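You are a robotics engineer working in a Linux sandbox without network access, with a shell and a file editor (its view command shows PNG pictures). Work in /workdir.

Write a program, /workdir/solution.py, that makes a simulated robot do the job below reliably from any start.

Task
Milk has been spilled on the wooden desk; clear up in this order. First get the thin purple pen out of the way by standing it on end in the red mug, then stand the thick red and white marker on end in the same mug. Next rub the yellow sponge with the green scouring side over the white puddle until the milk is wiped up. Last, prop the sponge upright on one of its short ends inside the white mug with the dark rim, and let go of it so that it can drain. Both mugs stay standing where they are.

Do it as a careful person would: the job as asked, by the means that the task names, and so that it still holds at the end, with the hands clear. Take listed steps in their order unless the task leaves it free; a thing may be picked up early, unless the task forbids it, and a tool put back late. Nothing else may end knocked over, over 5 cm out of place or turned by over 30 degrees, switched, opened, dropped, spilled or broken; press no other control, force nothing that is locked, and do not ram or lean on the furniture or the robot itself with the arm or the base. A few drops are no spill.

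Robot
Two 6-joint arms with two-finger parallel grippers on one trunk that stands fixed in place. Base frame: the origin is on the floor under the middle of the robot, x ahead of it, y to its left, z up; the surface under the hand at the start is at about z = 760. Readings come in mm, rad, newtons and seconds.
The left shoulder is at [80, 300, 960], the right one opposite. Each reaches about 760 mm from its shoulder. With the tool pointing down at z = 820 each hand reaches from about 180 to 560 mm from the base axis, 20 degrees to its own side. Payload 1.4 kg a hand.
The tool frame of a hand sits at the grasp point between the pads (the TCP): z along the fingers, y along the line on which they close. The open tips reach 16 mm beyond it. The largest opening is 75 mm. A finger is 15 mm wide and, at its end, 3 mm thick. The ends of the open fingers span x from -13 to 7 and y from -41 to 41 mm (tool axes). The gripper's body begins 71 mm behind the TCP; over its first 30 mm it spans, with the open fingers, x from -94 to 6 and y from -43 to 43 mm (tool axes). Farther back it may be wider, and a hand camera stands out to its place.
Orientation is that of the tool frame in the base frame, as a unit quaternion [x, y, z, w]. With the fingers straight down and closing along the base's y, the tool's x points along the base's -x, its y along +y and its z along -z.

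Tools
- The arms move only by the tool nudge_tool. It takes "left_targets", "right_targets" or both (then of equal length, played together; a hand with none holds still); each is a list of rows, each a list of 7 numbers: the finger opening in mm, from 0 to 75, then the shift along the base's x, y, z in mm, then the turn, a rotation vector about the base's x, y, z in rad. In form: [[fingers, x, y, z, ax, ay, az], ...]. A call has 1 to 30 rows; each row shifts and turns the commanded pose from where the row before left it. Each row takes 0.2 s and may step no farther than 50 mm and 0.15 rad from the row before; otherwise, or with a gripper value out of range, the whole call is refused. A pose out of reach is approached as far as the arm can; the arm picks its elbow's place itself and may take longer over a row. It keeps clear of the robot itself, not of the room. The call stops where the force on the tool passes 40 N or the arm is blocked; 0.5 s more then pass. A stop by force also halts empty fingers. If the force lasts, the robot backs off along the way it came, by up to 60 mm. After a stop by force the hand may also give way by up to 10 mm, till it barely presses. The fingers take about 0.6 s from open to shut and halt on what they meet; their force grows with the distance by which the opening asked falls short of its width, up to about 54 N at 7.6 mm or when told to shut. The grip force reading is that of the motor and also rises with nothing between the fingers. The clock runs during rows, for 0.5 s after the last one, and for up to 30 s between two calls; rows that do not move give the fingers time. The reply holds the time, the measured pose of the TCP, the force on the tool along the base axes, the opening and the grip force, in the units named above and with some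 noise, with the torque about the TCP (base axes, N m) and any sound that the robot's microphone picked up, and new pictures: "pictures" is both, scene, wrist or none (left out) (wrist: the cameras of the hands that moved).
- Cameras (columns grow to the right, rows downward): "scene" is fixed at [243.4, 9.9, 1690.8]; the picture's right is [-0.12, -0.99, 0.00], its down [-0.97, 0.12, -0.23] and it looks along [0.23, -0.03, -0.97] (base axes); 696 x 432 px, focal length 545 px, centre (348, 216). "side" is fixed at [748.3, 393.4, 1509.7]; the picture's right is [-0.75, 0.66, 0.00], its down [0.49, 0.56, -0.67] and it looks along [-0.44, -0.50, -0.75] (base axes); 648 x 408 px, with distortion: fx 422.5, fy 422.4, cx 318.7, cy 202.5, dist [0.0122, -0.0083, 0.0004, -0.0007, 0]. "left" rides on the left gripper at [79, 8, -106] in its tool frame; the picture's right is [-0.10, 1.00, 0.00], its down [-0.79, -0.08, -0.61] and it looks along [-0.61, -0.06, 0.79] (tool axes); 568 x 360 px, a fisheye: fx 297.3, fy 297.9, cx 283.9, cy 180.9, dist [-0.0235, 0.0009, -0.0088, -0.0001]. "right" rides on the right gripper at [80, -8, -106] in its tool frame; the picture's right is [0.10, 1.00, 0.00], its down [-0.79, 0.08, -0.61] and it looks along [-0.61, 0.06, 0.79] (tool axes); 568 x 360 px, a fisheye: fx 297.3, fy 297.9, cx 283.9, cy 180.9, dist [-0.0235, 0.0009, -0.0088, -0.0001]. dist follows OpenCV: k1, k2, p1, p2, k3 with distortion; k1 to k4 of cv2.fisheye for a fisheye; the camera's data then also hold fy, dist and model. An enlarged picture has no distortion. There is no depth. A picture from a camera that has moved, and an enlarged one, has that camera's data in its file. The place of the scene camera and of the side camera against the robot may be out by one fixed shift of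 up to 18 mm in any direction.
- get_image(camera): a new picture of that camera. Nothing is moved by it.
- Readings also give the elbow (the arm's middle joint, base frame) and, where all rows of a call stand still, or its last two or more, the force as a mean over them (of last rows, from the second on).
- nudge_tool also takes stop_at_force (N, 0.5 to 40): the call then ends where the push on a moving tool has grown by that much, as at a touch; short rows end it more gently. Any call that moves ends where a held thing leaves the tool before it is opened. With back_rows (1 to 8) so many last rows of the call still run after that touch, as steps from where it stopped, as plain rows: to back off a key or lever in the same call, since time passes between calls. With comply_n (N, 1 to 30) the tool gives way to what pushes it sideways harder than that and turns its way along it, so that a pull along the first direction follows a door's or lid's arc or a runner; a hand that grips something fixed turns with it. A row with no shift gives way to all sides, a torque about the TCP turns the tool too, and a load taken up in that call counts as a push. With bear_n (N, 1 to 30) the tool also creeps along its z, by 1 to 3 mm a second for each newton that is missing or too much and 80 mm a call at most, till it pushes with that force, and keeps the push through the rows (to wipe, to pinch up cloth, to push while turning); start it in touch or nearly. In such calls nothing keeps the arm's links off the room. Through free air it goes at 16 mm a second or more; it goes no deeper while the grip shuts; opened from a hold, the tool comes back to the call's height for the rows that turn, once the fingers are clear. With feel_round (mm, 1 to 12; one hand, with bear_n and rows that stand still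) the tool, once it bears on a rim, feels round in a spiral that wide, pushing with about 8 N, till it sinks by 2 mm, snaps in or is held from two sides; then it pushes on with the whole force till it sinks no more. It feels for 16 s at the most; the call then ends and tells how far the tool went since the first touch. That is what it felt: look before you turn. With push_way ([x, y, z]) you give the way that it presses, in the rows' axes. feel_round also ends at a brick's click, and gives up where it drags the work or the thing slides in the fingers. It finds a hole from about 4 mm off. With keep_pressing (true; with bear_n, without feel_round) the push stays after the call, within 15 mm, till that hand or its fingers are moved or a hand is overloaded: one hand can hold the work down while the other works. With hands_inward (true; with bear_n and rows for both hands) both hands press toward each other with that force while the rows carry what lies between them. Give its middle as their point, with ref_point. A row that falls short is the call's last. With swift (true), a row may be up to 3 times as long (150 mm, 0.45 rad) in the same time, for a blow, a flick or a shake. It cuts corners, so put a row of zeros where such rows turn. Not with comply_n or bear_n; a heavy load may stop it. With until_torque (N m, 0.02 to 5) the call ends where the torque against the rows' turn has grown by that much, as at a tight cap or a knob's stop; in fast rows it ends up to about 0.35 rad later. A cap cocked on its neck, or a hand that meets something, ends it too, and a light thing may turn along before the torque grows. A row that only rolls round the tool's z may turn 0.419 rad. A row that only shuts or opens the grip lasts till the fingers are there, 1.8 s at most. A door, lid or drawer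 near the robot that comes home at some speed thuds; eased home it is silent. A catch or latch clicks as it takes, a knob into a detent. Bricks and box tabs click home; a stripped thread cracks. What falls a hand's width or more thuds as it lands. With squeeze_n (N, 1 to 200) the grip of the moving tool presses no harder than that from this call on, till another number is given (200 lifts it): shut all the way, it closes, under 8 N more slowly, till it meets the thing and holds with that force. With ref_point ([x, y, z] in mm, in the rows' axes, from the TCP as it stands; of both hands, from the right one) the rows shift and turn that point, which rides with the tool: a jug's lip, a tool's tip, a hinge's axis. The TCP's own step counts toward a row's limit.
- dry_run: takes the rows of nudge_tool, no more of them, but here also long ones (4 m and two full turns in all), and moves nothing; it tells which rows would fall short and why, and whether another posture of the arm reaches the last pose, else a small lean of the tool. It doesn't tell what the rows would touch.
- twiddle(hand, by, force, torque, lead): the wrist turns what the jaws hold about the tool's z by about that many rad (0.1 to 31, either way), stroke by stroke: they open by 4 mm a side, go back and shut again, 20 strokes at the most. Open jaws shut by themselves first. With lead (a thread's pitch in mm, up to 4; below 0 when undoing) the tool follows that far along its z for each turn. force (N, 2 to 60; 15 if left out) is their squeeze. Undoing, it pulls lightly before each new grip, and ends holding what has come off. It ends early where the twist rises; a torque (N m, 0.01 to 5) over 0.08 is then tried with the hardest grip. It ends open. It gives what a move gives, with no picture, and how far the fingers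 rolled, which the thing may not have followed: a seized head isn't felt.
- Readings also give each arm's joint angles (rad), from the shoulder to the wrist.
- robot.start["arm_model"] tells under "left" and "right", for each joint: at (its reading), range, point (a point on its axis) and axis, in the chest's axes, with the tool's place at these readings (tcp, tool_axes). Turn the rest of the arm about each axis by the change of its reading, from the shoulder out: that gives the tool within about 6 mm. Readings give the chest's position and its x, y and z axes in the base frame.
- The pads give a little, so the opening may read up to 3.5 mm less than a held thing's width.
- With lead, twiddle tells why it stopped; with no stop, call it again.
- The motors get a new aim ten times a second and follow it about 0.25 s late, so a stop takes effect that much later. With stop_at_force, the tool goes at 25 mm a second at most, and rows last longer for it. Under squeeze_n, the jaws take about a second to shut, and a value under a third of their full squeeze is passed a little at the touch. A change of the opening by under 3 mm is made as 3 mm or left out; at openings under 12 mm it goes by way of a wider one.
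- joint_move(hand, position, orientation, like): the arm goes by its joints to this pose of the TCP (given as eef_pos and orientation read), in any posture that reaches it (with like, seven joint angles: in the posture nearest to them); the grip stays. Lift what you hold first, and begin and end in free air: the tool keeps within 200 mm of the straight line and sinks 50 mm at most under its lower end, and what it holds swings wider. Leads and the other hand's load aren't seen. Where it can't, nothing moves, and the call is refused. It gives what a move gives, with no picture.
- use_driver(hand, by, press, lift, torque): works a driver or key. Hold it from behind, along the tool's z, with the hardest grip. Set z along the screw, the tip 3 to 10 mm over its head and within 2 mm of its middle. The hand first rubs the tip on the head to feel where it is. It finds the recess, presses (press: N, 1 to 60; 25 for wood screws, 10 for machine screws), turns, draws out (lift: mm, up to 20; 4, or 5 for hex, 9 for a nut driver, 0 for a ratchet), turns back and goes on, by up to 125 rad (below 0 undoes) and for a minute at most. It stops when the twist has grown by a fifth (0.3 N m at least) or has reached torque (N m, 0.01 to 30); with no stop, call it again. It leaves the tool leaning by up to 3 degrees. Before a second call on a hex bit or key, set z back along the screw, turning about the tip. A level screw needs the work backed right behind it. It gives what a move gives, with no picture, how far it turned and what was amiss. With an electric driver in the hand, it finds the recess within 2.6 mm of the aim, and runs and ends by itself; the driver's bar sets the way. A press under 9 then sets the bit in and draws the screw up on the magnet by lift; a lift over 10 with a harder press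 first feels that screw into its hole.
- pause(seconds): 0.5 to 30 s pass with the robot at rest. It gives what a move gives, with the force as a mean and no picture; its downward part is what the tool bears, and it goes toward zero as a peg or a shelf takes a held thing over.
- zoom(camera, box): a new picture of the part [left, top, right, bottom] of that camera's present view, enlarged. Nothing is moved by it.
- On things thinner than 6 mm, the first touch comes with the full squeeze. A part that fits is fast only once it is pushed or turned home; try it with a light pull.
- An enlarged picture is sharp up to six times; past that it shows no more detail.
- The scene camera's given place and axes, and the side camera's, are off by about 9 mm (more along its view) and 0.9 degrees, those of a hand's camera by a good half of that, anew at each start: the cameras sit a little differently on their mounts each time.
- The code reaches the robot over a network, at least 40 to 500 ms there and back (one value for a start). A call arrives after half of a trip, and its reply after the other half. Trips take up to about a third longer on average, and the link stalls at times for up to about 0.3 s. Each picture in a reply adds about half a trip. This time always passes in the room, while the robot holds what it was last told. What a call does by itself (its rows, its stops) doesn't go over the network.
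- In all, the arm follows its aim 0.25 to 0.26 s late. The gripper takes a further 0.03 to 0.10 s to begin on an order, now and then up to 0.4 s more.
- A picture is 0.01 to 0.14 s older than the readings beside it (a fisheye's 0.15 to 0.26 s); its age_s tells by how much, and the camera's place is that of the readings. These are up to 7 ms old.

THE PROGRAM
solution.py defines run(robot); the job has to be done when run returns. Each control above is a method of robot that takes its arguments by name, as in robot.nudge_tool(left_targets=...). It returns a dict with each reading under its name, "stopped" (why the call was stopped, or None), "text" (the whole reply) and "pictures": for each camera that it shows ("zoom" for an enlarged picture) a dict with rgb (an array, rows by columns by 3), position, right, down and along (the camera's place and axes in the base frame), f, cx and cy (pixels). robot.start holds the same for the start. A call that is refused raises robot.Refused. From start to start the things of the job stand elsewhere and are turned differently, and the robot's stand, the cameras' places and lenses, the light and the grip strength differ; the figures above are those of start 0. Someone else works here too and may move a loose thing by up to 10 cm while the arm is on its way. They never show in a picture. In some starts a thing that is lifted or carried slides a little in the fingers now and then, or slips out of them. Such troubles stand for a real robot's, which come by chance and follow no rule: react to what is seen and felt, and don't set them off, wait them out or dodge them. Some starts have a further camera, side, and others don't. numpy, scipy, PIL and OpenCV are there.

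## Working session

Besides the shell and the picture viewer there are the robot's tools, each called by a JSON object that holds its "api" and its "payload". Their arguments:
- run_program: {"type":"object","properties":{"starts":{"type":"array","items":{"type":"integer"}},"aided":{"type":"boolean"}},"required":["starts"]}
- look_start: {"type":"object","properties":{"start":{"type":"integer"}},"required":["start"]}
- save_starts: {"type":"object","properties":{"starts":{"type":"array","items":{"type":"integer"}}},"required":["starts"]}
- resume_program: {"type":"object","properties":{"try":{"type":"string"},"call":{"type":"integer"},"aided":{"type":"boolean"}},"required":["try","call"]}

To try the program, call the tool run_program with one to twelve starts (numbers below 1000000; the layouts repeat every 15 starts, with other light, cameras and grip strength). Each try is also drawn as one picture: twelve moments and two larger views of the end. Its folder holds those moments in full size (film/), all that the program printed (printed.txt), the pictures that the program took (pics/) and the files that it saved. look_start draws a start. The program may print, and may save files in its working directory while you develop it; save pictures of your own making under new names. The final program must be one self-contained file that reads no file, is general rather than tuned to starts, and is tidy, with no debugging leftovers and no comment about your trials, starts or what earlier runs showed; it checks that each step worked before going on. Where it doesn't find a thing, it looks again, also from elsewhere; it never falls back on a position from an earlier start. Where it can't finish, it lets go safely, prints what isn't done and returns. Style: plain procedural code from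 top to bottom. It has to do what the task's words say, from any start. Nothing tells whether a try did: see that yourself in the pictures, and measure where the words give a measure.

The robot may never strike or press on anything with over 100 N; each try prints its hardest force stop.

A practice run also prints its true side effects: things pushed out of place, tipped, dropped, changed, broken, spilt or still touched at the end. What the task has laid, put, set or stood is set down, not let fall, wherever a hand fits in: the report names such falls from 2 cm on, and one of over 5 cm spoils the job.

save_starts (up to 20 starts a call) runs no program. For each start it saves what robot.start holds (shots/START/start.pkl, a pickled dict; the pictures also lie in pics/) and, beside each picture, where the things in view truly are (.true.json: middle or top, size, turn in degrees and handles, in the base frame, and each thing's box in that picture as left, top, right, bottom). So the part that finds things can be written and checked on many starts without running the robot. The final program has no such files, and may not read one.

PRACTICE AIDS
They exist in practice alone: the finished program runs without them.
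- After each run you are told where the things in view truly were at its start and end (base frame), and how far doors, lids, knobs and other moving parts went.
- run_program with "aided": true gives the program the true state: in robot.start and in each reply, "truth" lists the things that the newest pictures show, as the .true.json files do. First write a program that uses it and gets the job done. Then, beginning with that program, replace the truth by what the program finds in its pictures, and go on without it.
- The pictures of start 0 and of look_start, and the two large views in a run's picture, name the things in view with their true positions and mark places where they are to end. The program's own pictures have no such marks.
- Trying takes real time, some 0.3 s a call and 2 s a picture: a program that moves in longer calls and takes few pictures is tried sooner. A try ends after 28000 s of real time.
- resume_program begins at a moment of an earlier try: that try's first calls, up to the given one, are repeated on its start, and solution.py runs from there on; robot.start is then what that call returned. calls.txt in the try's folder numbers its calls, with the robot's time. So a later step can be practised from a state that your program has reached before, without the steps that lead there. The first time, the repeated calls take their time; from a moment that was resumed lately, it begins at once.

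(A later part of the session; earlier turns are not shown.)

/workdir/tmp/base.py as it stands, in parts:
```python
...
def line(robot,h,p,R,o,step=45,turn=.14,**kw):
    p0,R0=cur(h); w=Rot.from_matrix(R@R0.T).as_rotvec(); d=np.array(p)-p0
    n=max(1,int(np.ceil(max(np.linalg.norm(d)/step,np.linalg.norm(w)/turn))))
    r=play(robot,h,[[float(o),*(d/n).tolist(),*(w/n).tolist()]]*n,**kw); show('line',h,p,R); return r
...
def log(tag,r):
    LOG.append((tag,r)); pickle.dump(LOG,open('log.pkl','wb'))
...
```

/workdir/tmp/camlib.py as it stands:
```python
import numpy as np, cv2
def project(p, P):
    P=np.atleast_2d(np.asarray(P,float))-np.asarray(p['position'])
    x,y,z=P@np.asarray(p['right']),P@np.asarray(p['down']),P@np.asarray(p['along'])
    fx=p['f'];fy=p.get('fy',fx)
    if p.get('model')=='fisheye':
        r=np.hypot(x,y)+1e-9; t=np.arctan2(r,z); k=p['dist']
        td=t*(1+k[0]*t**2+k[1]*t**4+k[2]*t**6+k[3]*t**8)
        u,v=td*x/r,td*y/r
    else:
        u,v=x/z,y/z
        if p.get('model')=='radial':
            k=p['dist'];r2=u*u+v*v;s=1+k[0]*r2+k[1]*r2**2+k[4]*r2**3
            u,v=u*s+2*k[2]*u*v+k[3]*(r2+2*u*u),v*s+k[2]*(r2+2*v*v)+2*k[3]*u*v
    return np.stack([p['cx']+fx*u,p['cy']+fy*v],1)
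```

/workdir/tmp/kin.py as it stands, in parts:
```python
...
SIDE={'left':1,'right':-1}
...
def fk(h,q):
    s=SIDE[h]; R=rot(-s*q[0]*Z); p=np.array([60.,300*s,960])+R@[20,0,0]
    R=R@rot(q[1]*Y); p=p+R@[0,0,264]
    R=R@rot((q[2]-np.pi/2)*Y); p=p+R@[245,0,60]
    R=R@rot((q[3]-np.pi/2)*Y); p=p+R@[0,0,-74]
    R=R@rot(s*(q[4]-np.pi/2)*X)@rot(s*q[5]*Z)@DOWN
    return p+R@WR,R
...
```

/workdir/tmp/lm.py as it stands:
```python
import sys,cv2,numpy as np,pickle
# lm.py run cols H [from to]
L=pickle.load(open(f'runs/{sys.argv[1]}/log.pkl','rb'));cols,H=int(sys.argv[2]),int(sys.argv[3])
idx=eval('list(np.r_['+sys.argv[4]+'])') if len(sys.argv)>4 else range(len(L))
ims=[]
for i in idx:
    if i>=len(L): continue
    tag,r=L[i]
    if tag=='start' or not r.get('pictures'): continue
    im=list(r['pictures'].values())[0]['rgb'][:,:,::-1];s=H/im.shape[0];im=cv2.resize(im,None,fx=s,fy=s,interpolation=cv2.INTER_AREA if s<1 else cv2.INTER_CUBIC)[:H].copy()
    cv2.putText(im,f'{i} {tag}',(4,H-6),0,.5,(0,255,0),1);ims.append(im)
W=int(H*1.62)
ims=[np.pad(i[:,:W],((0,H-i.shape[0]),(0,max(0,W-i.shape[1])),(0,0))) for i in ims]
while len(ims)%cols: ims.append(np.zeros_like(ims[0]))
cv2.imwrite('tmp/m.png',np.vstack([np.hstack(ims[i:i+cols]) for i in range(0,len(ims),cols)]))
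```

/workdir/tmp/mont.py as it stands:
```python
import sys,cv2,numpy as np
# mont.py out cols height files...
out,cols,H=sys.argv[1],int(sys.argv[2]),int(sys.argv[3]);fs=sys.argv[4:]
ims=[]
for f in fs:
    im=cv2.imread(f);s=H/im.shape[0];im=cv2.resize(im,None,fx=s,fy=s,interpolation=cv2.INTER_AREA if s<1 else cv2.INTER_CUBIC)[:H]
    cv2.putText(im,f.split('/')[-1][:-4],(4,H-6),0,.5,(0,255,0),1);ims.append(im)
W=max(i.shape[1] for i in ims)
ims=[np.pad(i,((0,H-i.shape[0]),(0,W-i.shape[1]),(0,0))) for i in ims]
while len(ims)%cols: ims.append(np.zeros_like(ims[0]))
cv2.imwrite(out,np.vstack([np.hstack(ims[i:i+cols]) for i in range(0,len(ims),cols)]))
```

View /workdir/start0/pics/000_scene.png

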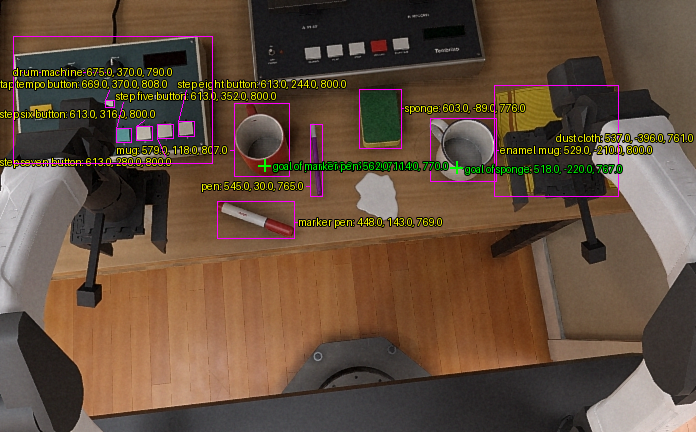

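```bash
cd /workdir; python3 tmp/lm.py 004_start0 4 240 2:28; python3 -c "
import pickle
L=pickle.load(open('runs/004_start0/log.pkl','rb'))
for i,(t,r) in enumerate(L): print(i,t,list(r.get('pictures',{})))
p=L[3][1]['pictures']['left']; print({k:v for k,v in p.items() if k!='rgb'})
print(L[3][1]['truth'])
"; cat runs/004_start0/printed.txt | head -70
```

```text
0 start ['scene', 'right', 'left', 'side']
1 scene ['scene']
2 scene zoom ['zoom']
3 pen high ['left']
4 pen mid ['left']
5 pen low ['left']
6 pen touch ['left']
7 pen shut ['left']
8 pen lifted ['left']
9 pen over ['left']
10 pen over scene ['zoom']
11 pen over side ['zoom']
12 pen in ['left']
13 pen down ['left']
14 pen open ['left']
15 pen left ['left']
16 marker pen high ['left']
17 marker pen mid ['left']
18 marker pen low ['left']
19 marker pen touch ['left']
20 marker pen shut ['left']
21 marker pen lifted ['left']
22 marker pen over ['left']
23 marker pen over scene ['zoom']
24 marker pen over side ['zoom']
25 marker pen in ['left']
26 marker pen down ['left']
27 marker pen open ['left']
28 marker pen left ['left']
29 scene zoom end ['zoom']
{'position': array([360.8,  39.2, 951.1]), 'right': array([0.0878, 0.9947, 0.0524]), 'down': array([ 0.2919, -0.076 ,  0.9534]), 'along': array([ 0.9524, -0.0685, -0.297 ]), 'f': 297.3, 'cx': 283.9, 'cy': 180.9, 'fy': 297.9, 'dist': array([-0.0235,  0.0009, -0.0088, -0.0001]), 'model': 'fisheye', 'age_s': 0.194}
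[{'name': 'pen', 'centre': [545.0, 30.0, 765.0], 'size': [130.0, 9.0, 11.0], 'yaw': 0.0, 'tilt': 0, 'foot_top_z': [760.0, 770.0]}, {'name': 'mug', 'centre': [579.0, 118.0, 807.0], 'size': [116.0, 78.0, 95.0], 'yaw': 12.0, 'tilt': 0, 'foot_top_z': [760.0, 855.0], 'handles': [[632.0, 129.0, 815.0]]}, {'name': 'marker pen', 'centre': [448.0, 143.0, 769.0], 'size': [135.0, 20.0, 18.0], 'yaw': -116.0, 'tilt': 0, 'foot_top_z': [760.0, 778.0]}, {'name': 'sponge', 'centre': [603.0, -89.0, 776.0], 'corners': [[649.0, -60.0, 777.0], [559.0, -58.0, 763.0], [558.0, -118.0, 777.0], [647.0, -120.0, 789.0]], 'top_z': 792.0}, {'name': 'enamel mug', 'centre': [529.0, -210.0, 800.0], 'size': [118.0, 86.0, 80.0], 'yaw': 41.0, 'tilt': 0, 'foot_top_z': [760.0, 840.0], 'handles': [[572.0, -173.0, 811.0]]}, {'name': 'cassette rewind button', 'centre': [715.0, 15.0, 824.0], 'handles': [[715.0, 15.0, 827.0]], 'moves': 'slides', 'axis': [0.0, 0.0, -1.0], 'now': -0.0, 'shut_open': [0.0, 3.0]}, {'name': 'cassette deck switch', 'centre': [721.0, 85.0, 833.0], 'handles': [[720.0, 85.0, 837.0]], 'moves': 'turns', 'axis': [0.0, 1.0, 0.0], 'pivot': [725.0, 85.0, 822.0], 'now': 0.0, 'shut_open': [0.0, 36.0]}, {'name': 'cassette play button', 'centre': [715.0, -23.0, 824.0], 'handles': [[715.0, -23.0, 827.0]], 'moves': 'slides', 'axis': [0.0, 0.0, -1.0], 'now': -0.0, 'shut_open': [0.0, 3.0]}, {'name': 'step eight button', 'centre': [613.0, 244.0, 800.0], 'handles': [[613.0, 244.0, 802.0]], 'moves': 'slides', 'axis': [0.15, 0.0, -0.99], 'now': -0.0, 'shut_open': [0.0, 3.0]}, {'name': 'cassette stop button', 'centre': [715.0, -61.0, 824.0], 'handles': [[715.0, -61.0, 827.0]], 'moves': 'slides', 'axis': [0.0, 0.0, -1.0], 'now': -0.0, 'shut_open': [0.0, 3.0]}, {'name': 'cassette record button', 'centre': [715.0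, -99.0, 824.0], 'handles': [[715.0, -99.0, 827.0]], 'moves': 'slides', 'axis': [0.0, 0.0, -1.0], 'now': -0.0, 'shut_open': [0.0, 3.0]}, {'name': 'step seven button', 'centre': [613.0, 280.0, 800.0], 'handles': [[613.0, 280.0, 802.0]], 'moves': 'slides', 'axis': [0.15, 0.0, -0.99], 'now': -0.0, 'shut_open': [0.0, 3.0]}, {'name': 'cassette copy button', 'centre': [715.0, -137.0, 824.0], 'handles': [[715.0, -137.0, 827.0]], 'moves': 'slides', 'axis': [0.0, 0.0, -1.0], 'now': -0.0, 'shut_open': [0.0, 3.0]}, {'name': 'step six button', 'centre': [613.0, 316.0, 800.0], 'handles': [[613.0, 316.0, 802.0]], 'moves': 'slides', 'axis': [0.15, 0.0, -0.99], 'now': -0.0, 'shut_open': [0.0, 3.0]}, {'name': 'dust cloth', 'centre': [537.0, -396.0, 761.0], 'corners': [[441.0, -297.0, 762.0], [433.0, -496.0, 761.0], [631.0, -500.0, 762.0], [635.0, -302.0, 762.0]], 'top_z': 767.0, 'own_corners': [[433.0, -496.0, 761.0], [631.0, -500.0, 762.0], [635.0, -302.0, 762.0], [441.0, -297.0, 762.0]], 'lies_open': 1.0}, {'name': 'step five button', 'centre': [613.0, 352.0, 800.0], 'handles': [[613.0, 352.0, 802.0]], 'moves': 'slides', 'axis': [0.15, 0.0, -0.99], 'now': -0.0, 'shut_open': [0.0, 3.0]}]
<class 'list'>
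park left 1.5 None [290.5 351.7 961.4]  F [4.3, 1.0, 1.0] o 75.1 0.2 q [-0.22  0.04  1.86  1.25  1.57 -0.02]
park right 1.5 None [ 292.1 -350.8  957.5]  F [1.0, 2.1, 1.3] o 75.1 0.0 q [-0.21  0.04  1.88  1.22  1.57 -0.01]
pick 1.2925025872704656 [491.73768928  30.         776.54789133] [1. 0. 0.]
go left 4.6 None [487.2  31.3 909. ] err [-4.5  1.3  2.5] [-0.1 -0.  -0.3] F [-7.6, 7.0, -1.0] o 75.1 0.1 q [0.63 0.6  1.38 0.64 1.91 0.53]
line left 5.8 None [499.   25.4 840.4] err [ 7.3 -4.6  3.9] [-0.6 -0.6  0. ] F [-4.6, 3.2, 1.2] o 45.1 0.1 q [0.62 0.72 1.47 0.42 1.91 0.54]
line left 6.8 None [488.3  30.1 795.6] err [-3.4  0.1 -2.9] [ 0.1  0.3 -0.1] F [-4.9, 5.0, 1.4] o 45.1 0.0 q [0.63 0.77 1.57 0.29 1.92 0.54]
down left 7.7 None [488.7  30.7 794.5] err [-3.   0.7 18. ] [0.1 0.3 0. ] F [-1.8, 0.5, 0.9] o 45.1 0.0 q [0.63 0.78 1.57 0.29 1.92 0.54]
down left 8.5 None [488.8  30.6 790.8] err [-2.9  0.6 14.3] [0.1 0.3 0. ] F [-3.1, 2.0, 3.4] o 44.8 0.1 q [0.63 0.78 1.57 0.28 1.92 0.54]
down left 9.3 None [489.   30.9 790.5] err [-2.7  0.9 14. ] [0.2 0.3 0.1] F [-4.0, 1.8, 5.0] o 44.8 0.0 q [0.63 0.78 1.57 0.28 1.92 0.54]
down left 10.2 None [488.8  30.3 790.3] err [-2.9  0.3 13.8] [0.1 0.3 0. ] F [-3.2, 1.8, 6.7] o 44.8 0.1 q [0.63 0.78 1.57 0.28 1.92 0.54]
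down left 11.0 None [488.9  30.5 789.9] err [-2.8  0.5 13.4] [0.2 0.2 0.1] F [-2.8, 1.9, 7.9] o 44.8 0.0 q [0.63 0.78 1.57 0.28 1.92 0.54]
down left 11.8 None [488.7  30.1 789.3] err [-3.   0.1 12.8] [0.2 0.2 0.1] F [-5.6, 4.4, 10.6] o 44.8 0.1 q [0.63 0.79 1.57 0.28 1.92 0.54]
down left 12.6 None [488.6  30.  789. ] err [-3.1  0.  12.5] [ 0.4  0.2 -0. ] F [-5.6, 3.6, 11.6] o 44.8 0.1 q [0.63 0.79 1.57 0.28 1.92 0.54]
down left 13.4 None [488.4  29.7 788.4] err [-3.3 -0.3 11.9] [0.4 0.1 0.1] F [-6.6, 4.8, 12.9] o 44.8 0.0 q [0.63 0.79 1.57 0.27 1.92 0.54]
up left 14.2 None [489.1  30.7 788.9] err [-2.6  0.7 12.4] [ 0.4  0.1 -0. ] F [-7.1, 4.5, 11.9] o 44.8 0.0 q [0.63 0.79 1.57 0.28 1.92 0.54]
shut left 17.0 None [495.2  20.9 788. ] err [ 3.5 -9.1 11.5] [-1.4 -1.5 -0.4] F [-6.2, 2.5, 8.4] o 7.6 37.9 q [0.64 0.8  1.57 0.22 1.91 0.54]
line left 18.5 None [480.8  39.8 871.9] err [-10.9   9.8 -34.6] [2.2 3.  0.2] F [-0.9, 0.8, -2.3] o 7.6 38.2 q [0.62 0.65 1.43 0.61 1.92 0.54]
{'name': 'pen', 'centre': [531.0, 52.0, 846.0], 'size': [130.0, 9.0, 11.0], 'yaw': -3.0, 'tilt': 13, 'foot_top_z': [836.0, 856.0]}
in hand [-0.81915204  0.          0.57357644] [-90.25121523   0.          77.29195352]
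place 0.289495299660917 [559.40873054 125.55362599 888.26231072] 95.0 0
line left 19.9 None [493.3  32.9 979.6] err [1.6 2.9 3.1] [-0.1 -0.4  0.3] F [-1.3, 2.1, -2.9] o 7.6 38.2 q [0.62 0.61 1.09 0.92 1.92 0.54]
go left 23.7 None [ 561.7  123.1 1018.4] err [ 2.3 -2.5  5.1] [ 1.1 -0.3  0. ] F [7.9, 1.0, 1.1] o 7.6 38.0 q [0.04 0.88 0.83 1.26 0.64 1.78]
line left 24.6 None [558.8 125.2 987.2] err [ -0.6  -0.4 -11.1] [0.2 1.8 0. ] F [13.9, 2.1, 1.0] o 7.6 38.3 q [0.03 0.89 0.95 1.18 0.62 1.77]
{'name': 'pen', 'centre': [556.0, 112.0, 922.0], 'size': [130.0, 9.0, 11.0], 'yaw': 131.0, 'tilt': 84, 'foot_top_z': [857.0, 988.0]}
line left 26.2 None [559.9 126.7 950.8] err [0.5 1.1 2.5] [ 0.1 -0.1  0.2] F [6.1, 0.8, -0.4] o 7.6 38.2 q [0.03 0.89 1.1  0.99 0.62 1.77]
{'name': 'pen', 'centre': [560.0, 114.0, 887.0], 'size': [130.0, 9.0, 11.0], 'yaw': 120.0, 'tilt': 84, 'foot_top_z': [821.0, 952.0]}
line left 28.4 None [561.1 125.8 904.1] err [ 1.7  0.2 13.8] [-0.3 -2.  -0.2] F [1.1, 0.5, 2.1] o 7.6 38.3 q [0.03 0.94 1.2  0.81 0.61 1.76]
{'name': 'pen', 'centre': [563.0, 113.0, 842.0], 'size': [130.0, 9.0, 11.0], 'yaw': 105.0, 'tilt': 85, 'foot_top_z': [776.0, 907.0]}
{'name': 'pen', 'centre': [571.0, 96.0, 829.0], 'size': [130.0, 9.0, 11.0], 'yaw': 113.0, 'tilt': 70, 'foot_top_z': [766.0, 892.0]}
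line left 31.1 None [556.2 126.3 943.5] err [ -3.2   0.7 -14.8] [-0.2  1.7 -0.2] F [-0.8, -1.2, -3.0] o 74.5 0.0 q [0.03 0.9  1.1  1.01 0.61 1.76]
{'name': 'pen', 'centre': [571.0, 96.0, 829.0], 'size': [130.0, 9.0, 11.0], 'yaw': 113.0, 'tilt': 70, 'foot_top_z': [766.0, 892.0]}
line left 32.3 None [ 560.5  126.4 1023. ] err [1.1 0.8 9.7] [-0.4 -1.1  0.1] F [-10.9, -1.7, -2.2] o 74.5 0.1 q [0.03 0.86 0.87 1.23 0.61 1.77]
pick 0.2858536944223555 [423.5554119   92.88116712 776.54789133] [0.43837115 0.89879405 0.        ]
go left 35.5 None [424.5  90.8 903.1] err [ 0.9 -2.1 -3.4] [-0.1  0.7  0.2] F [8.0, -7.7, 1.7] o 74.5 0.2 q [0.66 0.7  1.21 1.38 2.16 1.82]
line left 36.8 None [423.2  89.8 847.7] err [-0.4 -3.1 11.2] [-0.7 -1.1 -0.1] F [-2.3, 3.7, 1.8] o 54.5 0.0 q [0.66 0.71 1.41 1.14 2.17 1.82]
line left 38.0 None [424.5  91.3 796.5] err [ 0.9 -1.6 -2. ] [ 0.4 -0.2 -0.1] F [-1.4, 0.4, 1.8] o 46.7 0.0 q [0.66 0.82 1.45 1.02 2.17 1.82]
bear left 41.1 None [425.6  90.3 778.4] err [ 2.  -2.6  1.9] [ 0.3 -0.4 -0.2] F [-1.6, -0.2, 6.5] o 46.4 0.2 q [0.66 0.85 1.46 0.97 2.17 1.82]
time: 41.1
left_eef_pos: [425.6, 90.3, 778.4]
left_orientation: [-0.504, 0.808, 0.159, 0.259]
left_contact_force: [-1.6, -0.2, 6.5]
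left_mean force: [-1.48, 0.69, 4.13]
left_torque: [-0.04, 0.04, 0.01]
left_opening: 46.4
left_grip_force: 0.2
left_joint angles: [0.661, 0.85, 0.0, 1.464, 0.969, 2.173, 1.822]
left_elbow: [232.0, 166.1, 1134.1]
right_eef_pos: [290.3, -351.5, 957.0]
right_orientation: [0.101, 0.995, -0.001, 0.001]
right_contact_force: [1.5, 0.1, -0.2]
right_mean force: [1.09, 0.36, 0.32]
right_torque: [-0.05, -0.06, -0.04]
right_opening: 75.1
right_grip_force: 0.1
right_joint angles: [-0.216, 0.033, 0.0, 1.881, 1.225, 1.573, -0.014]
right_elbow: [87.9, -306.0, 1224.0]
left joints allow a turn about the tool's z of: [4.014, -0.175]
chest position: [-0.1, 0.3, 960.0]
chest axes: [[1.0, 0.0, 0.0001], [0.0, 1.0, 0.0], [-0.0001, 0.0, 1.0]]
shut left 43.5 None [429.5  87.1 777.5] err [ 5.9 -5.8  1. ] [-0.2 -1.5 -0.3] F [-3.9, 2.9, 5.0] o 18.6 20.6 q [0.66 0.85 1.46 0.95 2.18 1.82]
line left 45.4 None [415.  102.4 887.3] err [ -8.6   9.5 -19.2] [ 1.9  2.4 -0.1] F [4.8, -4.8, -1.7] o 18.6 26.7 q [0.65 0.69 1.3  1.34 2.17 1.81]
{'name': 'marker pen', 'centre': [438.0, 154.0, 878.0], 'size': [135.0, 20.0, 18.0], 'yaw': -119.0, 'tilt': 22, 'foot_top_z': [866.0, 891.0]}
in hand [-8.19152044e-01  1.29287935e-17  5.73576436e-01] [-9.66412812e+01 -1.34577849e-14  7.68832275e+01]
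place 0.2690178611676439 [544.81443304 120.26151105 893.26231072] 95.0 0
line left 46.8 None [433.7  88.1 944.1] err [ 10.1  -4.8 -32.4] [-1.7 -2.  -0.1] F [-1.6, 2.6, -2.9] o 18.6 26.6 q [0.65 0.67 1.09 1.47 2.17 1.81]
go left 50.2 None [ 533.5  126.1 1023.4] err [-11.3   5.8   5.1] [ 1.1  0.1 -2.3] F [-11.9, -3.1, -2.8] o 18.6 26.4 q [0.03 0.78 0.97 1.28 0.64 1.7 ]
line left 51.0 None [ 547.3  122.8 1000.8] err [ 2.5  2.5 -2.5] [-0.1 -0.1 -0. ] F [0.4, 0.2, 0.9] o 18.6 26.5 q [0.04 0.8  1.06 1.11 0.62 1.78]
{'name': 'marker pen', 'centre': [548.0, 109.0, 944.0], 'size': [135.0, 20.0, 18.0], 'yaw': 19.0, 'tilt': 92, 'foot_top_z': [875.0, 1012.0]}
line left 52.9 None [544.9 119.5 955.7] err [ 0.1 -0.8  2.4] [-0.3 -0.4 -0.1] F [2.2, 1.3, 0.9] o 18.6 26.6 q [0.04 0.81 1.22 0.92 0.62 1.79]
```

View /workdir/tmp/m.png

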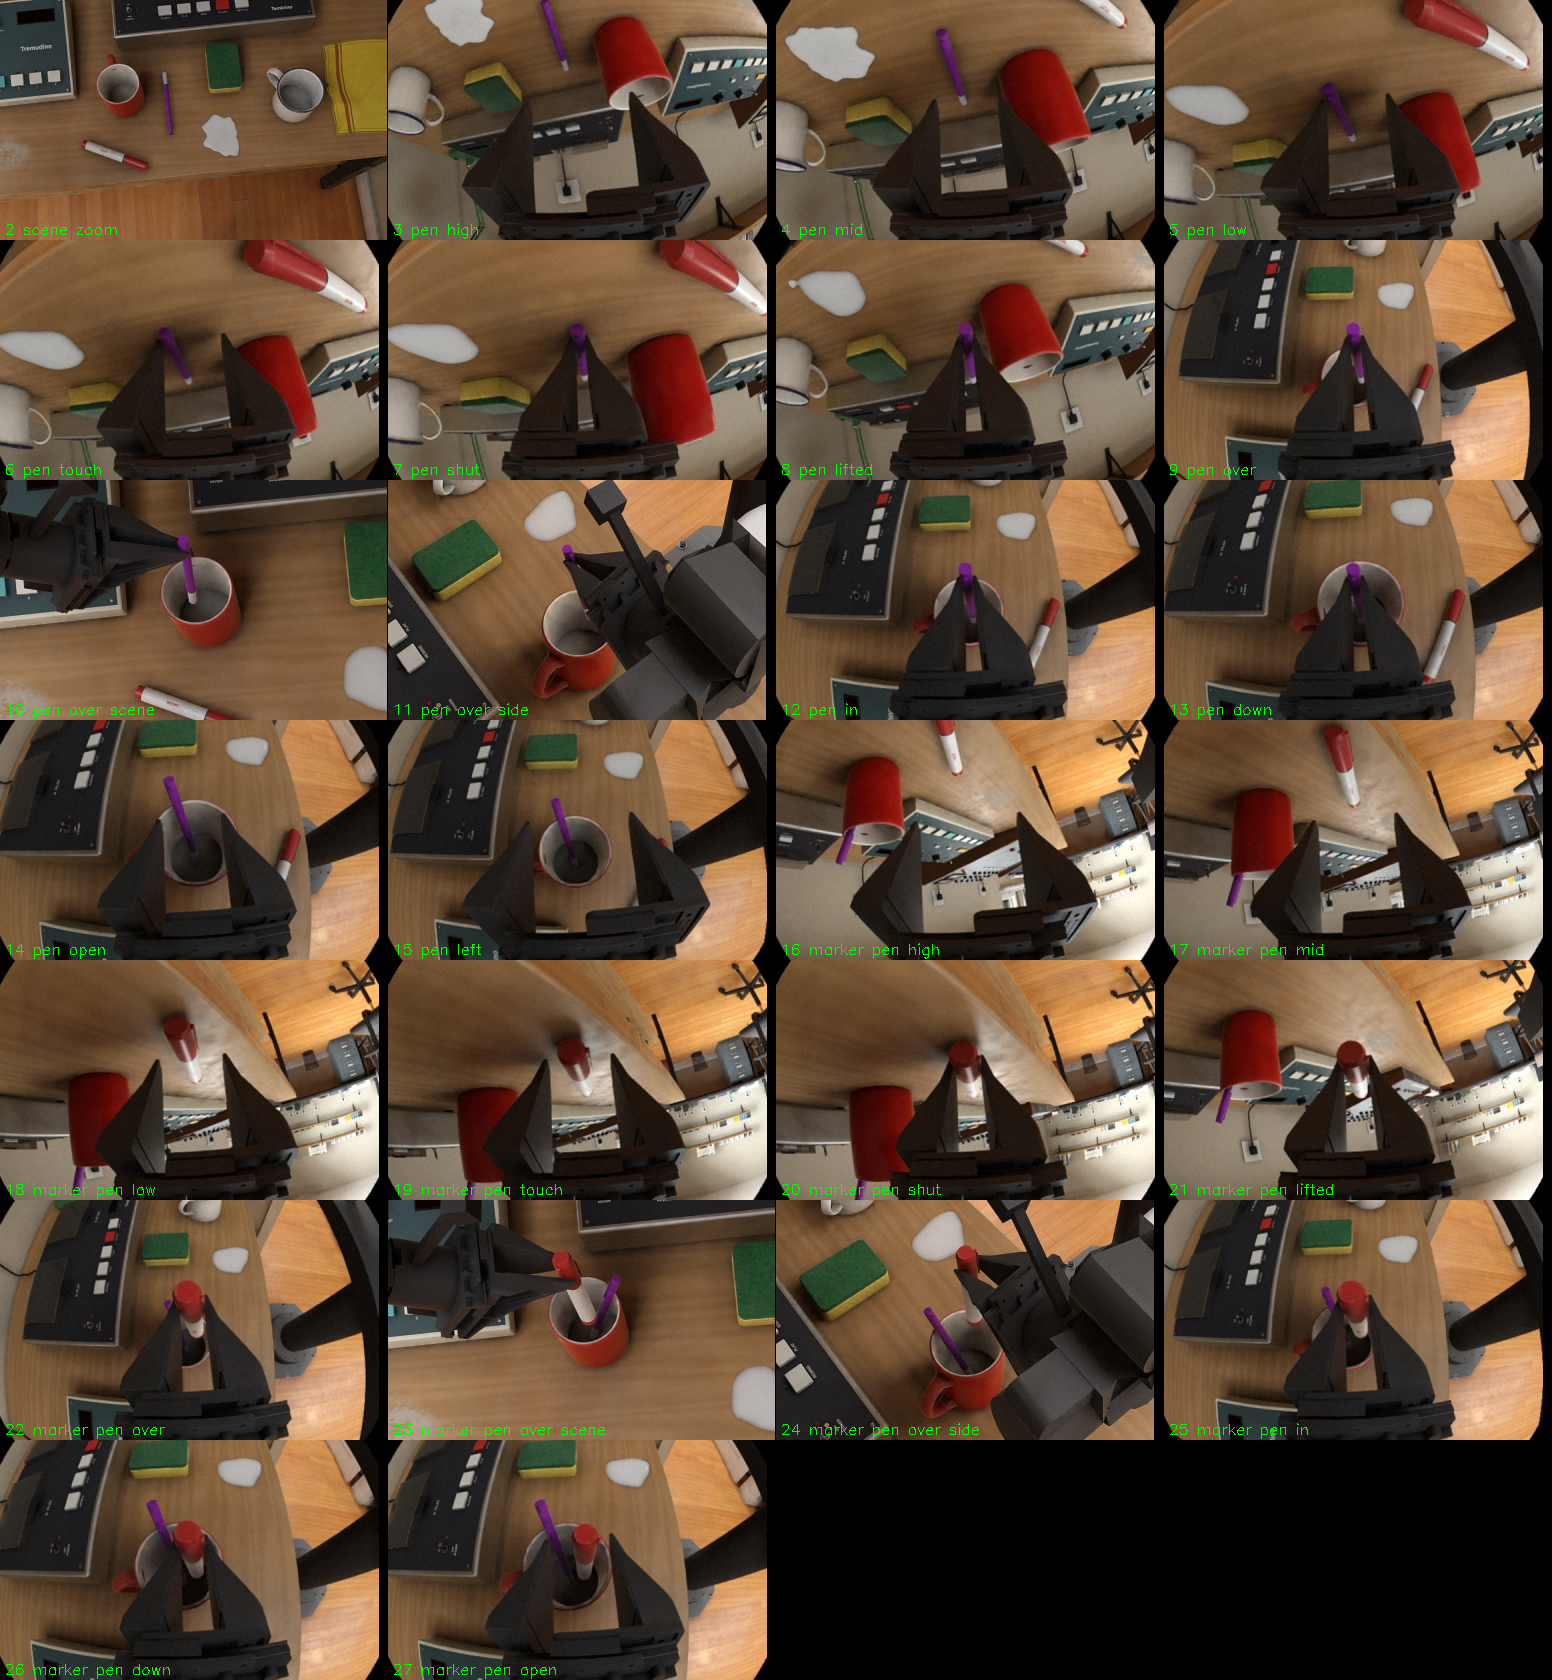

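```bash
cd /workdir; cat > tmp/q.py <<'E'
import pickle,sys,numpy as np
sys.path.insert(0,'tmp')
from camlib import *
L=pickle.load(open('runs/004_start0/log.pkl','rb'))
p=L[2][1]['pictures']['zoom']
def back(p,u,v,z):
    d=p['along']+p['right']*(u-p['cx'])/p['f']+p['down']*(v-p['cy'])/p['f']
    return p['position']+d*(z-p['position'][2])/d[2]
k=p['rgb'].shape[0]/240
print(back(p,221*k,135*k,760), back(p,223*k,64*k,792), back(p,300*k,92*k,840))
p=L[29][1]['pictures']['zoom']
import cv2; cv2.imwrite('tmp/m.png',np.hstack([L[2][1]['pictures']['zoom']['rgb'],p['rgb']])[:,:,::-1])
E
python3 tmp/q.py; cat tmp/sheet.py; ls runs/004_start0
```

```text
[489.67998276 -71.6932695  760.        ] [628.58047945 -92.49705819 792.        ] [ 534.25674699 -224.16028218  840.        ]
import pickle, numpy as np, cv2, json
ims=[]
for s in range(20):
    d=pickle.load(open(f'shots/{s}/start.pkl','rb'))
    print(s, {k:(v['rgb'].shape, np.round(v['position']).tolist(), round(v['f'])) for k,v in d['pictures'].items() if k in('scene','side')}, d['left_eef_pos'], d['right_eef_pos'], d['chest position'])
    im=d['pictures']['scene']['rgb'][:,:,::-1].copy()
    im=cv2.resize(im,(696,432))
    cv2.putText(im,str(s),(10,420),0,1,(0,255,0),2)
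    ims.append(im)
for k in range(0,20,6):
    g=ims[k:k+6]
    while len(g)<6: g.append(np.zeros_like(ims[0]))
    cv2.imwrite(f'tmp/sheet{k//6}.png',np.vstack([np.hstack(g[i:i+2]) for i in (0,2,4)]))
for s in range(20):
    seen={}
    for c in ('scene','left','right','side'):
        try: t=json.load(open(f'shots/{s}/pics/000_{c}.true.json'))
        except: continue
        for th in t['things']: seen.setdefault(th['name'],th)
    print('---',s,[n for n in seen if 'button' not in n and n not in('pen','mug','marker pen','sponge','enamel mug')])
    for n in ('pen','marker pen','mug','enamel mug','sponge'):
        th=seen.get(n)
        if th: print('  ',n,th['centre'],th.get('size'),th.get('yaw'),th.get('handles'),th.get('corners'),th.get('top_z'),th.get('foot_top_z'))
calls.txt
film
film.png
log.pkl
pics
printed.txt
solution.py
```

View /workdir/tmp/m.png

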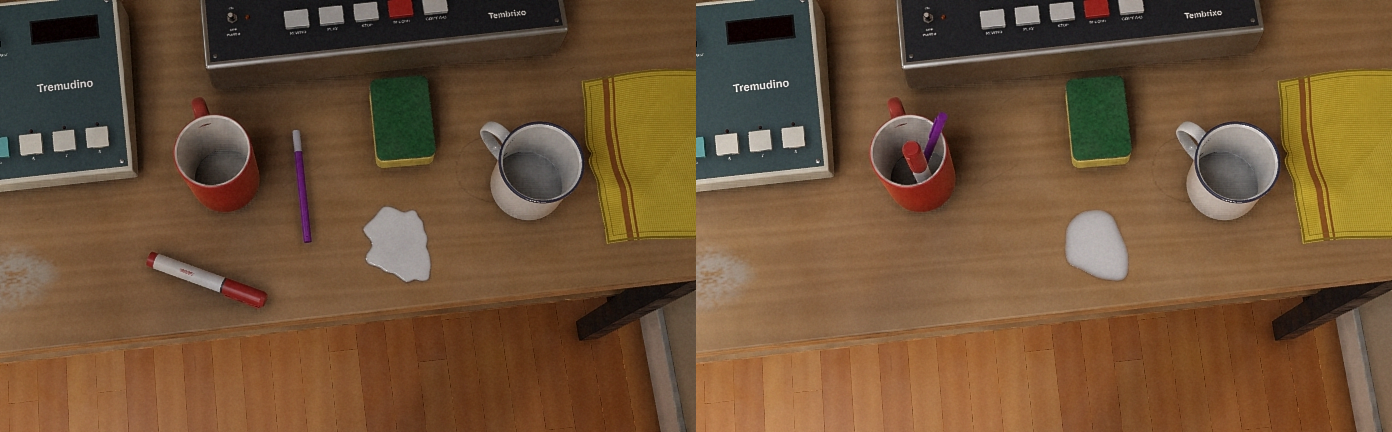

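```bash
cd /workdir; cat > tmp/q.py <<'E'
import pickle,sys,numpy as np,cv2
sys.path.insert(0,'tmp')
from camlib import *
from scipy.spatial.transform import Rotation as Rot
ims=[]
for s in (0,1,2,3,4,5,6,7):
  d=pickle.load(open(f'shots/{s}/start.pkl','rb'))
  row=[]
  for h in ('left','right'):
    p=d['pictures'][h]; R=Rot.from_quat(d[h+'_orientation']).as_matrix(); t=np.array(d[h+'_eef_pos']); o=d[h+'_opening']/2
    for sg in (-1,1):
        P=np.array([[6,sg*o,16],[6,sg*(o+3),16],[6,sg*o,-20],[6,sg*(o+12),-20],[-6,sg*o,16],[-20,sg*o,0],[6,sg*(o+6),-3]])
        uv=project(p,P@R.T+t); c=np.round(uv[0]).astype(int)+[0,15]
        im=cv2.resize(p['rgb'][c[1]-35:c[1]+35,c[0]-35:c[0]+35,::-1],None,fx=3,fy=3,interpolation=cv2.INTER_CUBIC)
        im=(255*(im/255.)**.6).astype(np.uint8)
        for q in uv: cv2.circle(im,tuple(np.round((q-c+35.5)*3-.5).astype(int).tolist()),2,(0,255,0),-1)
        row.append(im)
  ims.append(np.hstack(row))
cv2.imwrite('tmp/m.png',np.vstack([np.hstack(ims[i:i+2]) for i in range(0,8,2)]))
E
python3 tmp/q.py; python3 tmp/mont.py tmp/m1.png 4 240 shots/{0,1,2,3,4,5}/pics/000_{left,right}.png
```

```text
(no output)
```

View /workdir/tmp/m.png

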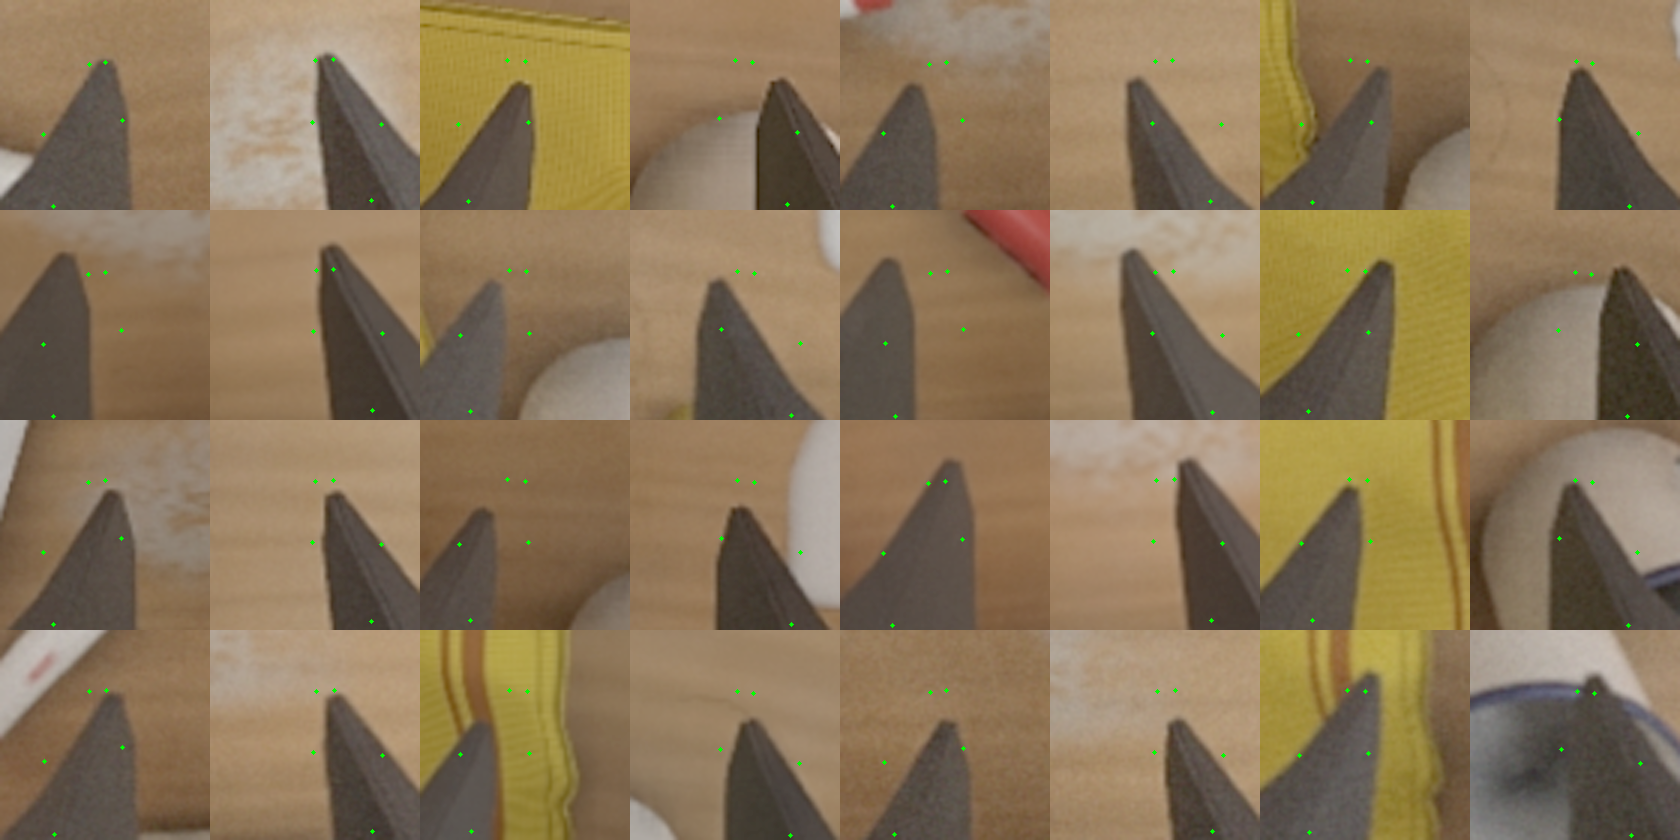

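View /workdir/tmp/m1.png

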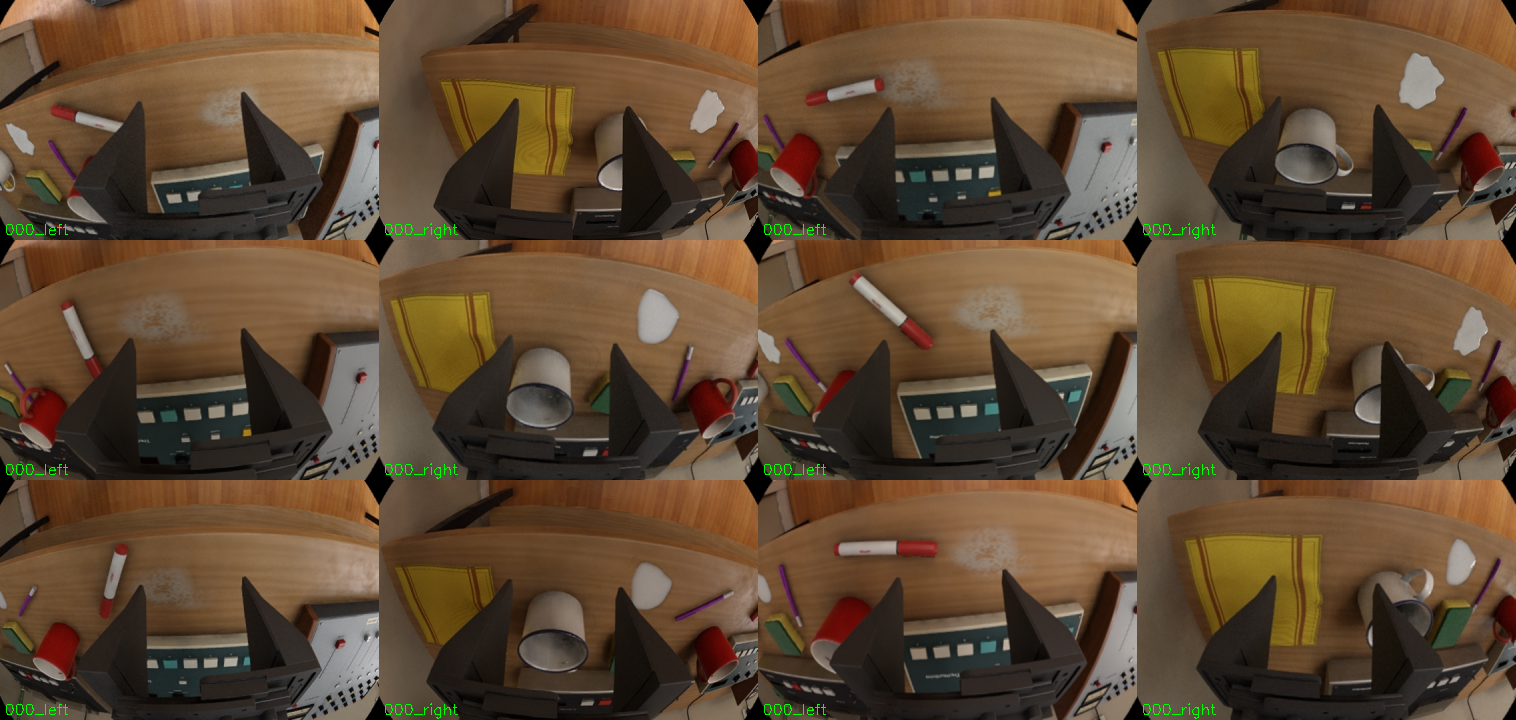

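```bash
cd /workdir; cat tmp/sysid.py; cat > tmp/q.py <<'E'
import pickle,sys,numpy as np
sys.path.insert(0,'tmp')
from kin import *
np.set_printoptions(precision=3,suppress=True,linewidth=150)
def jac(h,q):
    p,R=fk(h,q); J=[]
    for i in range(6):
        d=np.zeros(6);d[i]=1e-5;p2,R2=fk(h,q+d); J.append(np.r_[(p2-p)/1e3,Rot.from_matrix(R2@R.T).as_rotvec()]/1e-5)
    return np.array(J).T
import matplotlib; matplotlib.use('Agg'); import matplotlib.pyplot as plt
fig,ax=plt.subplots(4,6,figsize=(18,11))
for k,(run,h) in enumerate([(r,h) for r in ('005_start0','005_start1') for h in SIDE]):
    D=pickle.load(open(f'runs/{run}/sysid.pkl','rb'))
    E=np.array([d[2][h][0]-d[2][h][1] for d in D]); T=np.array([jac(h,d[2][h][1]).T@np.r_[d[2][h][4],d[2][h][5]] for d in D])
    for i in range(6): ax[k,i].plot(E[:,i],T[:,i],'.')
    print(run,h,[np.polyfit(E[:,i],T[:,i],1).round(3).tolist() for i in range(6)])
plt.tight_layout();plt.savefig('tmp/m.png',dpi=80)
E
python3 tmp/q.py
```

```text
import pickle,numpy as np,glob,cv2
np.set_printoptions(precision=1,suppress=True,linewidth=170)
img=np.full((4*260,6*280,3),255,np.uint8)
for k,f in enumerate(sorted(glob.glob('runs/005*/sysid.pkl'))):
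    D=pickle.load(open(f,'rb'))
    for hi,h in enumerate(('left','right')):
        for i in range(1,len(D)):
            qc,qm,pc,pm,F,T=D[i][2][h]; qc0,qm0=D[i-1][2][h][:2]
            if k==0 and hi==0 and i<26: print(D[i][0],D[i][1],D[i][4],'dqc',(qc-qc0)*1e3,'dqm',(qm-qm0)*1e3,'lag',(qc-qm)*1e3,pm-pc)
            for j in range(6):
                x=np.clip((qc-qm0)[j]*1e3,-60,60)*2.2+140+280*j; y=130-(qc-qm)[j]*1e3*5+260*(2*k+hi)
                cv2.circle(img,(int(x),int(y)),3,(255,0,0) if i<24 else (0,0,255),-1 if D[i][1]>1 else 1)
for r in range(4):
    for v in (-20,-10,0,10,20): cv2.line(img,(0,260*r+130-5*v),(2000,260*r+130-5*v),(0,0,0) if v==0 else (200,200,200))
for j in range(6):
    for v in (-40,-20,0,20,40): cv2.line(img,(int(280*j+140+2.2*v),0),(int(280*j+140+2.2*v),2000),(0,0,0) if v==0 else (200,200,200))
cv2.imwrite('tmp/m.png',img)Traceback (most recent call last):
  File "/workdir/tmp/q.py", line 10, in <module>
    import matplotlib; matplotlib.use('Agg'); import matplotlib.pyplot as plt
    ^^^^^^^^^^^^^^^^^
ModuleNotFoundError: No module named 'matplotlib'
```

```bash
cd /workdir; python3 - <<'E'
s=open('tmp/q.py').read()
s=s.replace("import matplotlib; matplotlib.use('Agg'); import matplotlib.pyplot as plt\n","import cv2\nimg=np.full((4*260,6*280,3),255,np.uint8)\n").replace("fig,ax=plt.subplots(4,6,figsize=(18,11))\n","")
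s=s.replace("    for i in range(6): ax[k,i].plot(E[:,i],T[:,i],'.')","""    for i in range(6):
        cv2.line(img,(0,130+260*k),(2000,130+260*k),(0,0,0));cv2.line(img,(140+280*i,0),(140+280*i,2000),(0,0,0))
        for n,(e,t) in enumerate(zip(E[:,i],T[:,i])): cv2.circle(img,(int(140+280*i+e*4000),int(130+260*k-t*(50 if i<3 else 300))),3,(255,0,0) if n<24 else (0,0,255),-1)""")
s=s.replace("plt.tight_layout();plt.savefig('tmp/m.png',dpi=80)","cv2.imwrite('tmp/m1.png',img)")
open('tmp/q.py','w').write(s)
E
python3 tmp/q.py; python3 tmp/sysid.py | head -30
```

```text
005_start0 left [[-63.776, 0.138], [2.351, 0.14], [-94.764, -0.504], [55.034, -0.021], [-0.035, 0.013], [5.967, -0.03]]
005_start0 right [[-97.617, 0.185], [-0.649, 0.14], [-91.719, 0.024], [68.333, 0.054], [8.066, 0.035], [3.571, -0.039]]
005_start1 left [[-101.28, 0.161], [-3.613, 0.22], [-67.173, -0.315], [41.644, -0.003], [-0.444, 0.042], [-2.385, -0.009]]
005_start1 right [[-122.846, 0.288], [4.91, 0.037], [-95.961, -0.339], [58.793, -0.151], [2.292, 0.02], [6.885, -0.018]]
big 26 None dqc [  33.9  387.  -131.3 -415.2 -958.2 1779.4] dqm [  35.  365. -132. -406. -946. 1772.] lag [  2.   14.   -7.2  -7.8 -11.4   8.4] [-1.6  1.8  2.7]
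slow 6 None dqc [ -50.4   35.6  -13.3   43.6   45.7 -110.3] dqm [-45.  35. -11.  28.  26. -89.] lag [ -3.3  14.6  -9.5   7.8   8.3 -12.9] [-0.6 -2.   6. ]
eased 1 None dqc [-14.6  12.7  20.9 -14.2 -55.1  -5.1] dqm [-16.  15.   9. -11. -35. -11.] lag [ -2.   12.3   2.5   4.7 -11.8  -7. ] [ 1.7 -0.3  4.5]
eased 2 None dqc [-2.8  2.2 -4.2 -0.8 -1.   9.2] dqm [-2.  0.  2.  2. -5.  2.] lag [-2.7 14.5 -3.7  1.9 -7.8  0.2] [-0.4 -0.7  4.1]
slow 3 None dqc [ -5.1 -38.6  90.  -56.  -22.2  21.8] dqm [ -3.  -8.  89. -60. -16.  28.] lag [ -4.8 -16.1  -2.7   5.9 -13.9  -6. ] [-0.5 -1.9 -9.6]
eased 1 None dqc [ -4.8  -9.8 -13.   36.2  30.9 -37.3] dqm [ -6. -14.  -4.  27.   7. -30.] lag [ -3.5 -11.9 -11.6  15.1  10.  -13.2] [-0.5 -2.6 -6.1]
eased 3 None dqc [ 143.3  -12.6 -115.8   31.3   31.7  180.5] dqm [138. -25. -99.  28.  30. 164.] lag [  1.7   0.5 -28.4  18.4  11.7   3.3] [-2.8 -0.  -5.1]
slow 2 None dqc [  -0.9  -49.2  113.8 -160.9  -25.4   70.7] dqm [   0.  -37.   90. -137.   -7.   65.] lag [  0.8 -11.7  -4.6  -5.5  -6.7   9. ] [-1.3  0.9 -8.4]
eased 1 None dqc [  5.5  12.8 -35.1  29.1   5.9 -14.5] dqm [  2.   0. -22.  18.   0.  -7.] lag [  4.3   1.1 -17.7   5.6  -0.8   1.5] [-1.5  2.2 -5. ]
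eased 2 None dqc [ -5.  -19.4  34.1  12.2  14.2 -18.1] dqm [  0. -10.  36.   3.   5.  -9.] lag [ -0.7  -8.3 -19.6  14.7   8.4  -7.6] [-2.  -0.6 -7.2]
slow 3 None dqc [  3.7  -0.7  32.8 -75.5 -17.9  32.4] dqm [  0.   0.  11. -52.  -2.  17.] lag [ 2.9 -9.   2.2 -8.7 -7.5  7.8] [ 0.2  1.9 -5. ]
eased 6 None dqc [-114.4  110.5 -234.8  314.   -30.7 -232.3] dqm [-108.   75. -199.  279.  -28. -209.] lag [ -3.5  26.5 -33.6  26.2 -10.2 -15.5] [-2.1 -0.7  1.7]
eased 1 None dqc [ -3.4 -13.   -5.   -2.8  24.6  35.2] dqm [ -4.   7. -26.  20.   9.  16.] lag [ -2.9   6.6 -12.6   3.5   5.5   3.7] [-2.3 -2.   0.7]
slow 2 None dqc [ -4.3  21.4 -32.1  34.3  -4.8 -31.3] dqm [ -5.   2.  -7.   8.   0. -13.] lag [ -2.2  26.  -37.7  29.7   0.6 -14.6] [-2.4 -1.5  3.1]
eased 3 None dqc [   9.7  -74.6  156.2 -144.3   21.9   68.4] dqm [   7.  -33.  111. -103.   16.   49.] lag [  0.5 -15.6   7.5 -11.6   6.5   4.8] [-0.2  0.1 -4.5]
eased 1 None dqc [-16.5  42.6 -75.3 105.7 -28.8 -76.9] dqm [-12.   3. -49.  79. -16. -59.] lag [ -4.   23.9 -18.8  15.1  -6.3 -13.1] [-1.7 -1.9  4.5]
slow 3 None dqc [  72.3   23.1   47.5 -191.1   58.7   73.8] dqm [  66.   26.   35. -175.   44.   59.] lag [ 2.3 21.  -6.3 -1.1  8.4  1.8] [-1.1  0.4  8.6]
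eased 2 None dqc [-12.3  15.6  22.5 -11.5 -49.1  33. ] dqm [ -5.  19.  27. -21. -30.  35.] lag [ -5.   17.7 -10.8   8.5 -10.7  -0.2] [-0.7 -1.6  4.3]
eased 1 None dqc [ -3.3  13.3 -27.   27.7  -2.3  -9.3] dqm [ -5.  20. -27.  33.  -5.  -7.] lag [ -3.2  11.  -10.7   3.2  -8.   -2.5] [-1.8 -1.   1.1]
slow 2 None dqc [  22.9  -96.9  156.1 -152.5   18.1   86.1] dqm [  14.  -65.  133. -130.    5.   70.] lag [  5.7 -21.   12.3 -19.3   5.1  13.5] [-0.2  2.8 -6.3]
eased 3 None dqc [  7.2  15.7 -13.9  27.7  -6.4 -12.9] dqm [7. 0. 4. 8. 0. 0.] lag [ 5.9 -5.3 -5.6  0.4 -1.3  0.6] [ 0.   3.  -4.1]
eased 6 None dqc [ -7.2 -14.8  32.3  21.4   3.3 -81.4] dqm [ -2.  -9.  26.  18.   0. -71.] lag [  0.7 -11.1   0.8   3.8   2.   -9.8] [ 0.9  0.6 -4.8]
slow 1 None dqc [ -6.   -2.7  31.2 -32.3 -13.1  25.1] dqm [ -4.  -1.  31. -28.  -2.  12.] lag [ -1.3 -12.8   1.   -0.4  -9.    3.3] [-0.3 -0.2 -7. ]
big 26 None dqc [  311.6  -572.1   604.1  -339.3  1332.4 -1172.2] dqm [  304.  -576.   600.  -330.  1311. -1166.] lag [ 6.3 -8.8  5.1 -9.8 12.3 -2.9] [-0.9  0.4 -2.9]
slow 6 None dqc [ 70.8 145.5 -96.9  13.1  58.5  30.9] dqm [ 72. 120. -71.  -4.  65.  24.] lag [  5.1  16.6 -20.9   7.3   5.8   4. ] [-3.6  2.6  0.2]
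```

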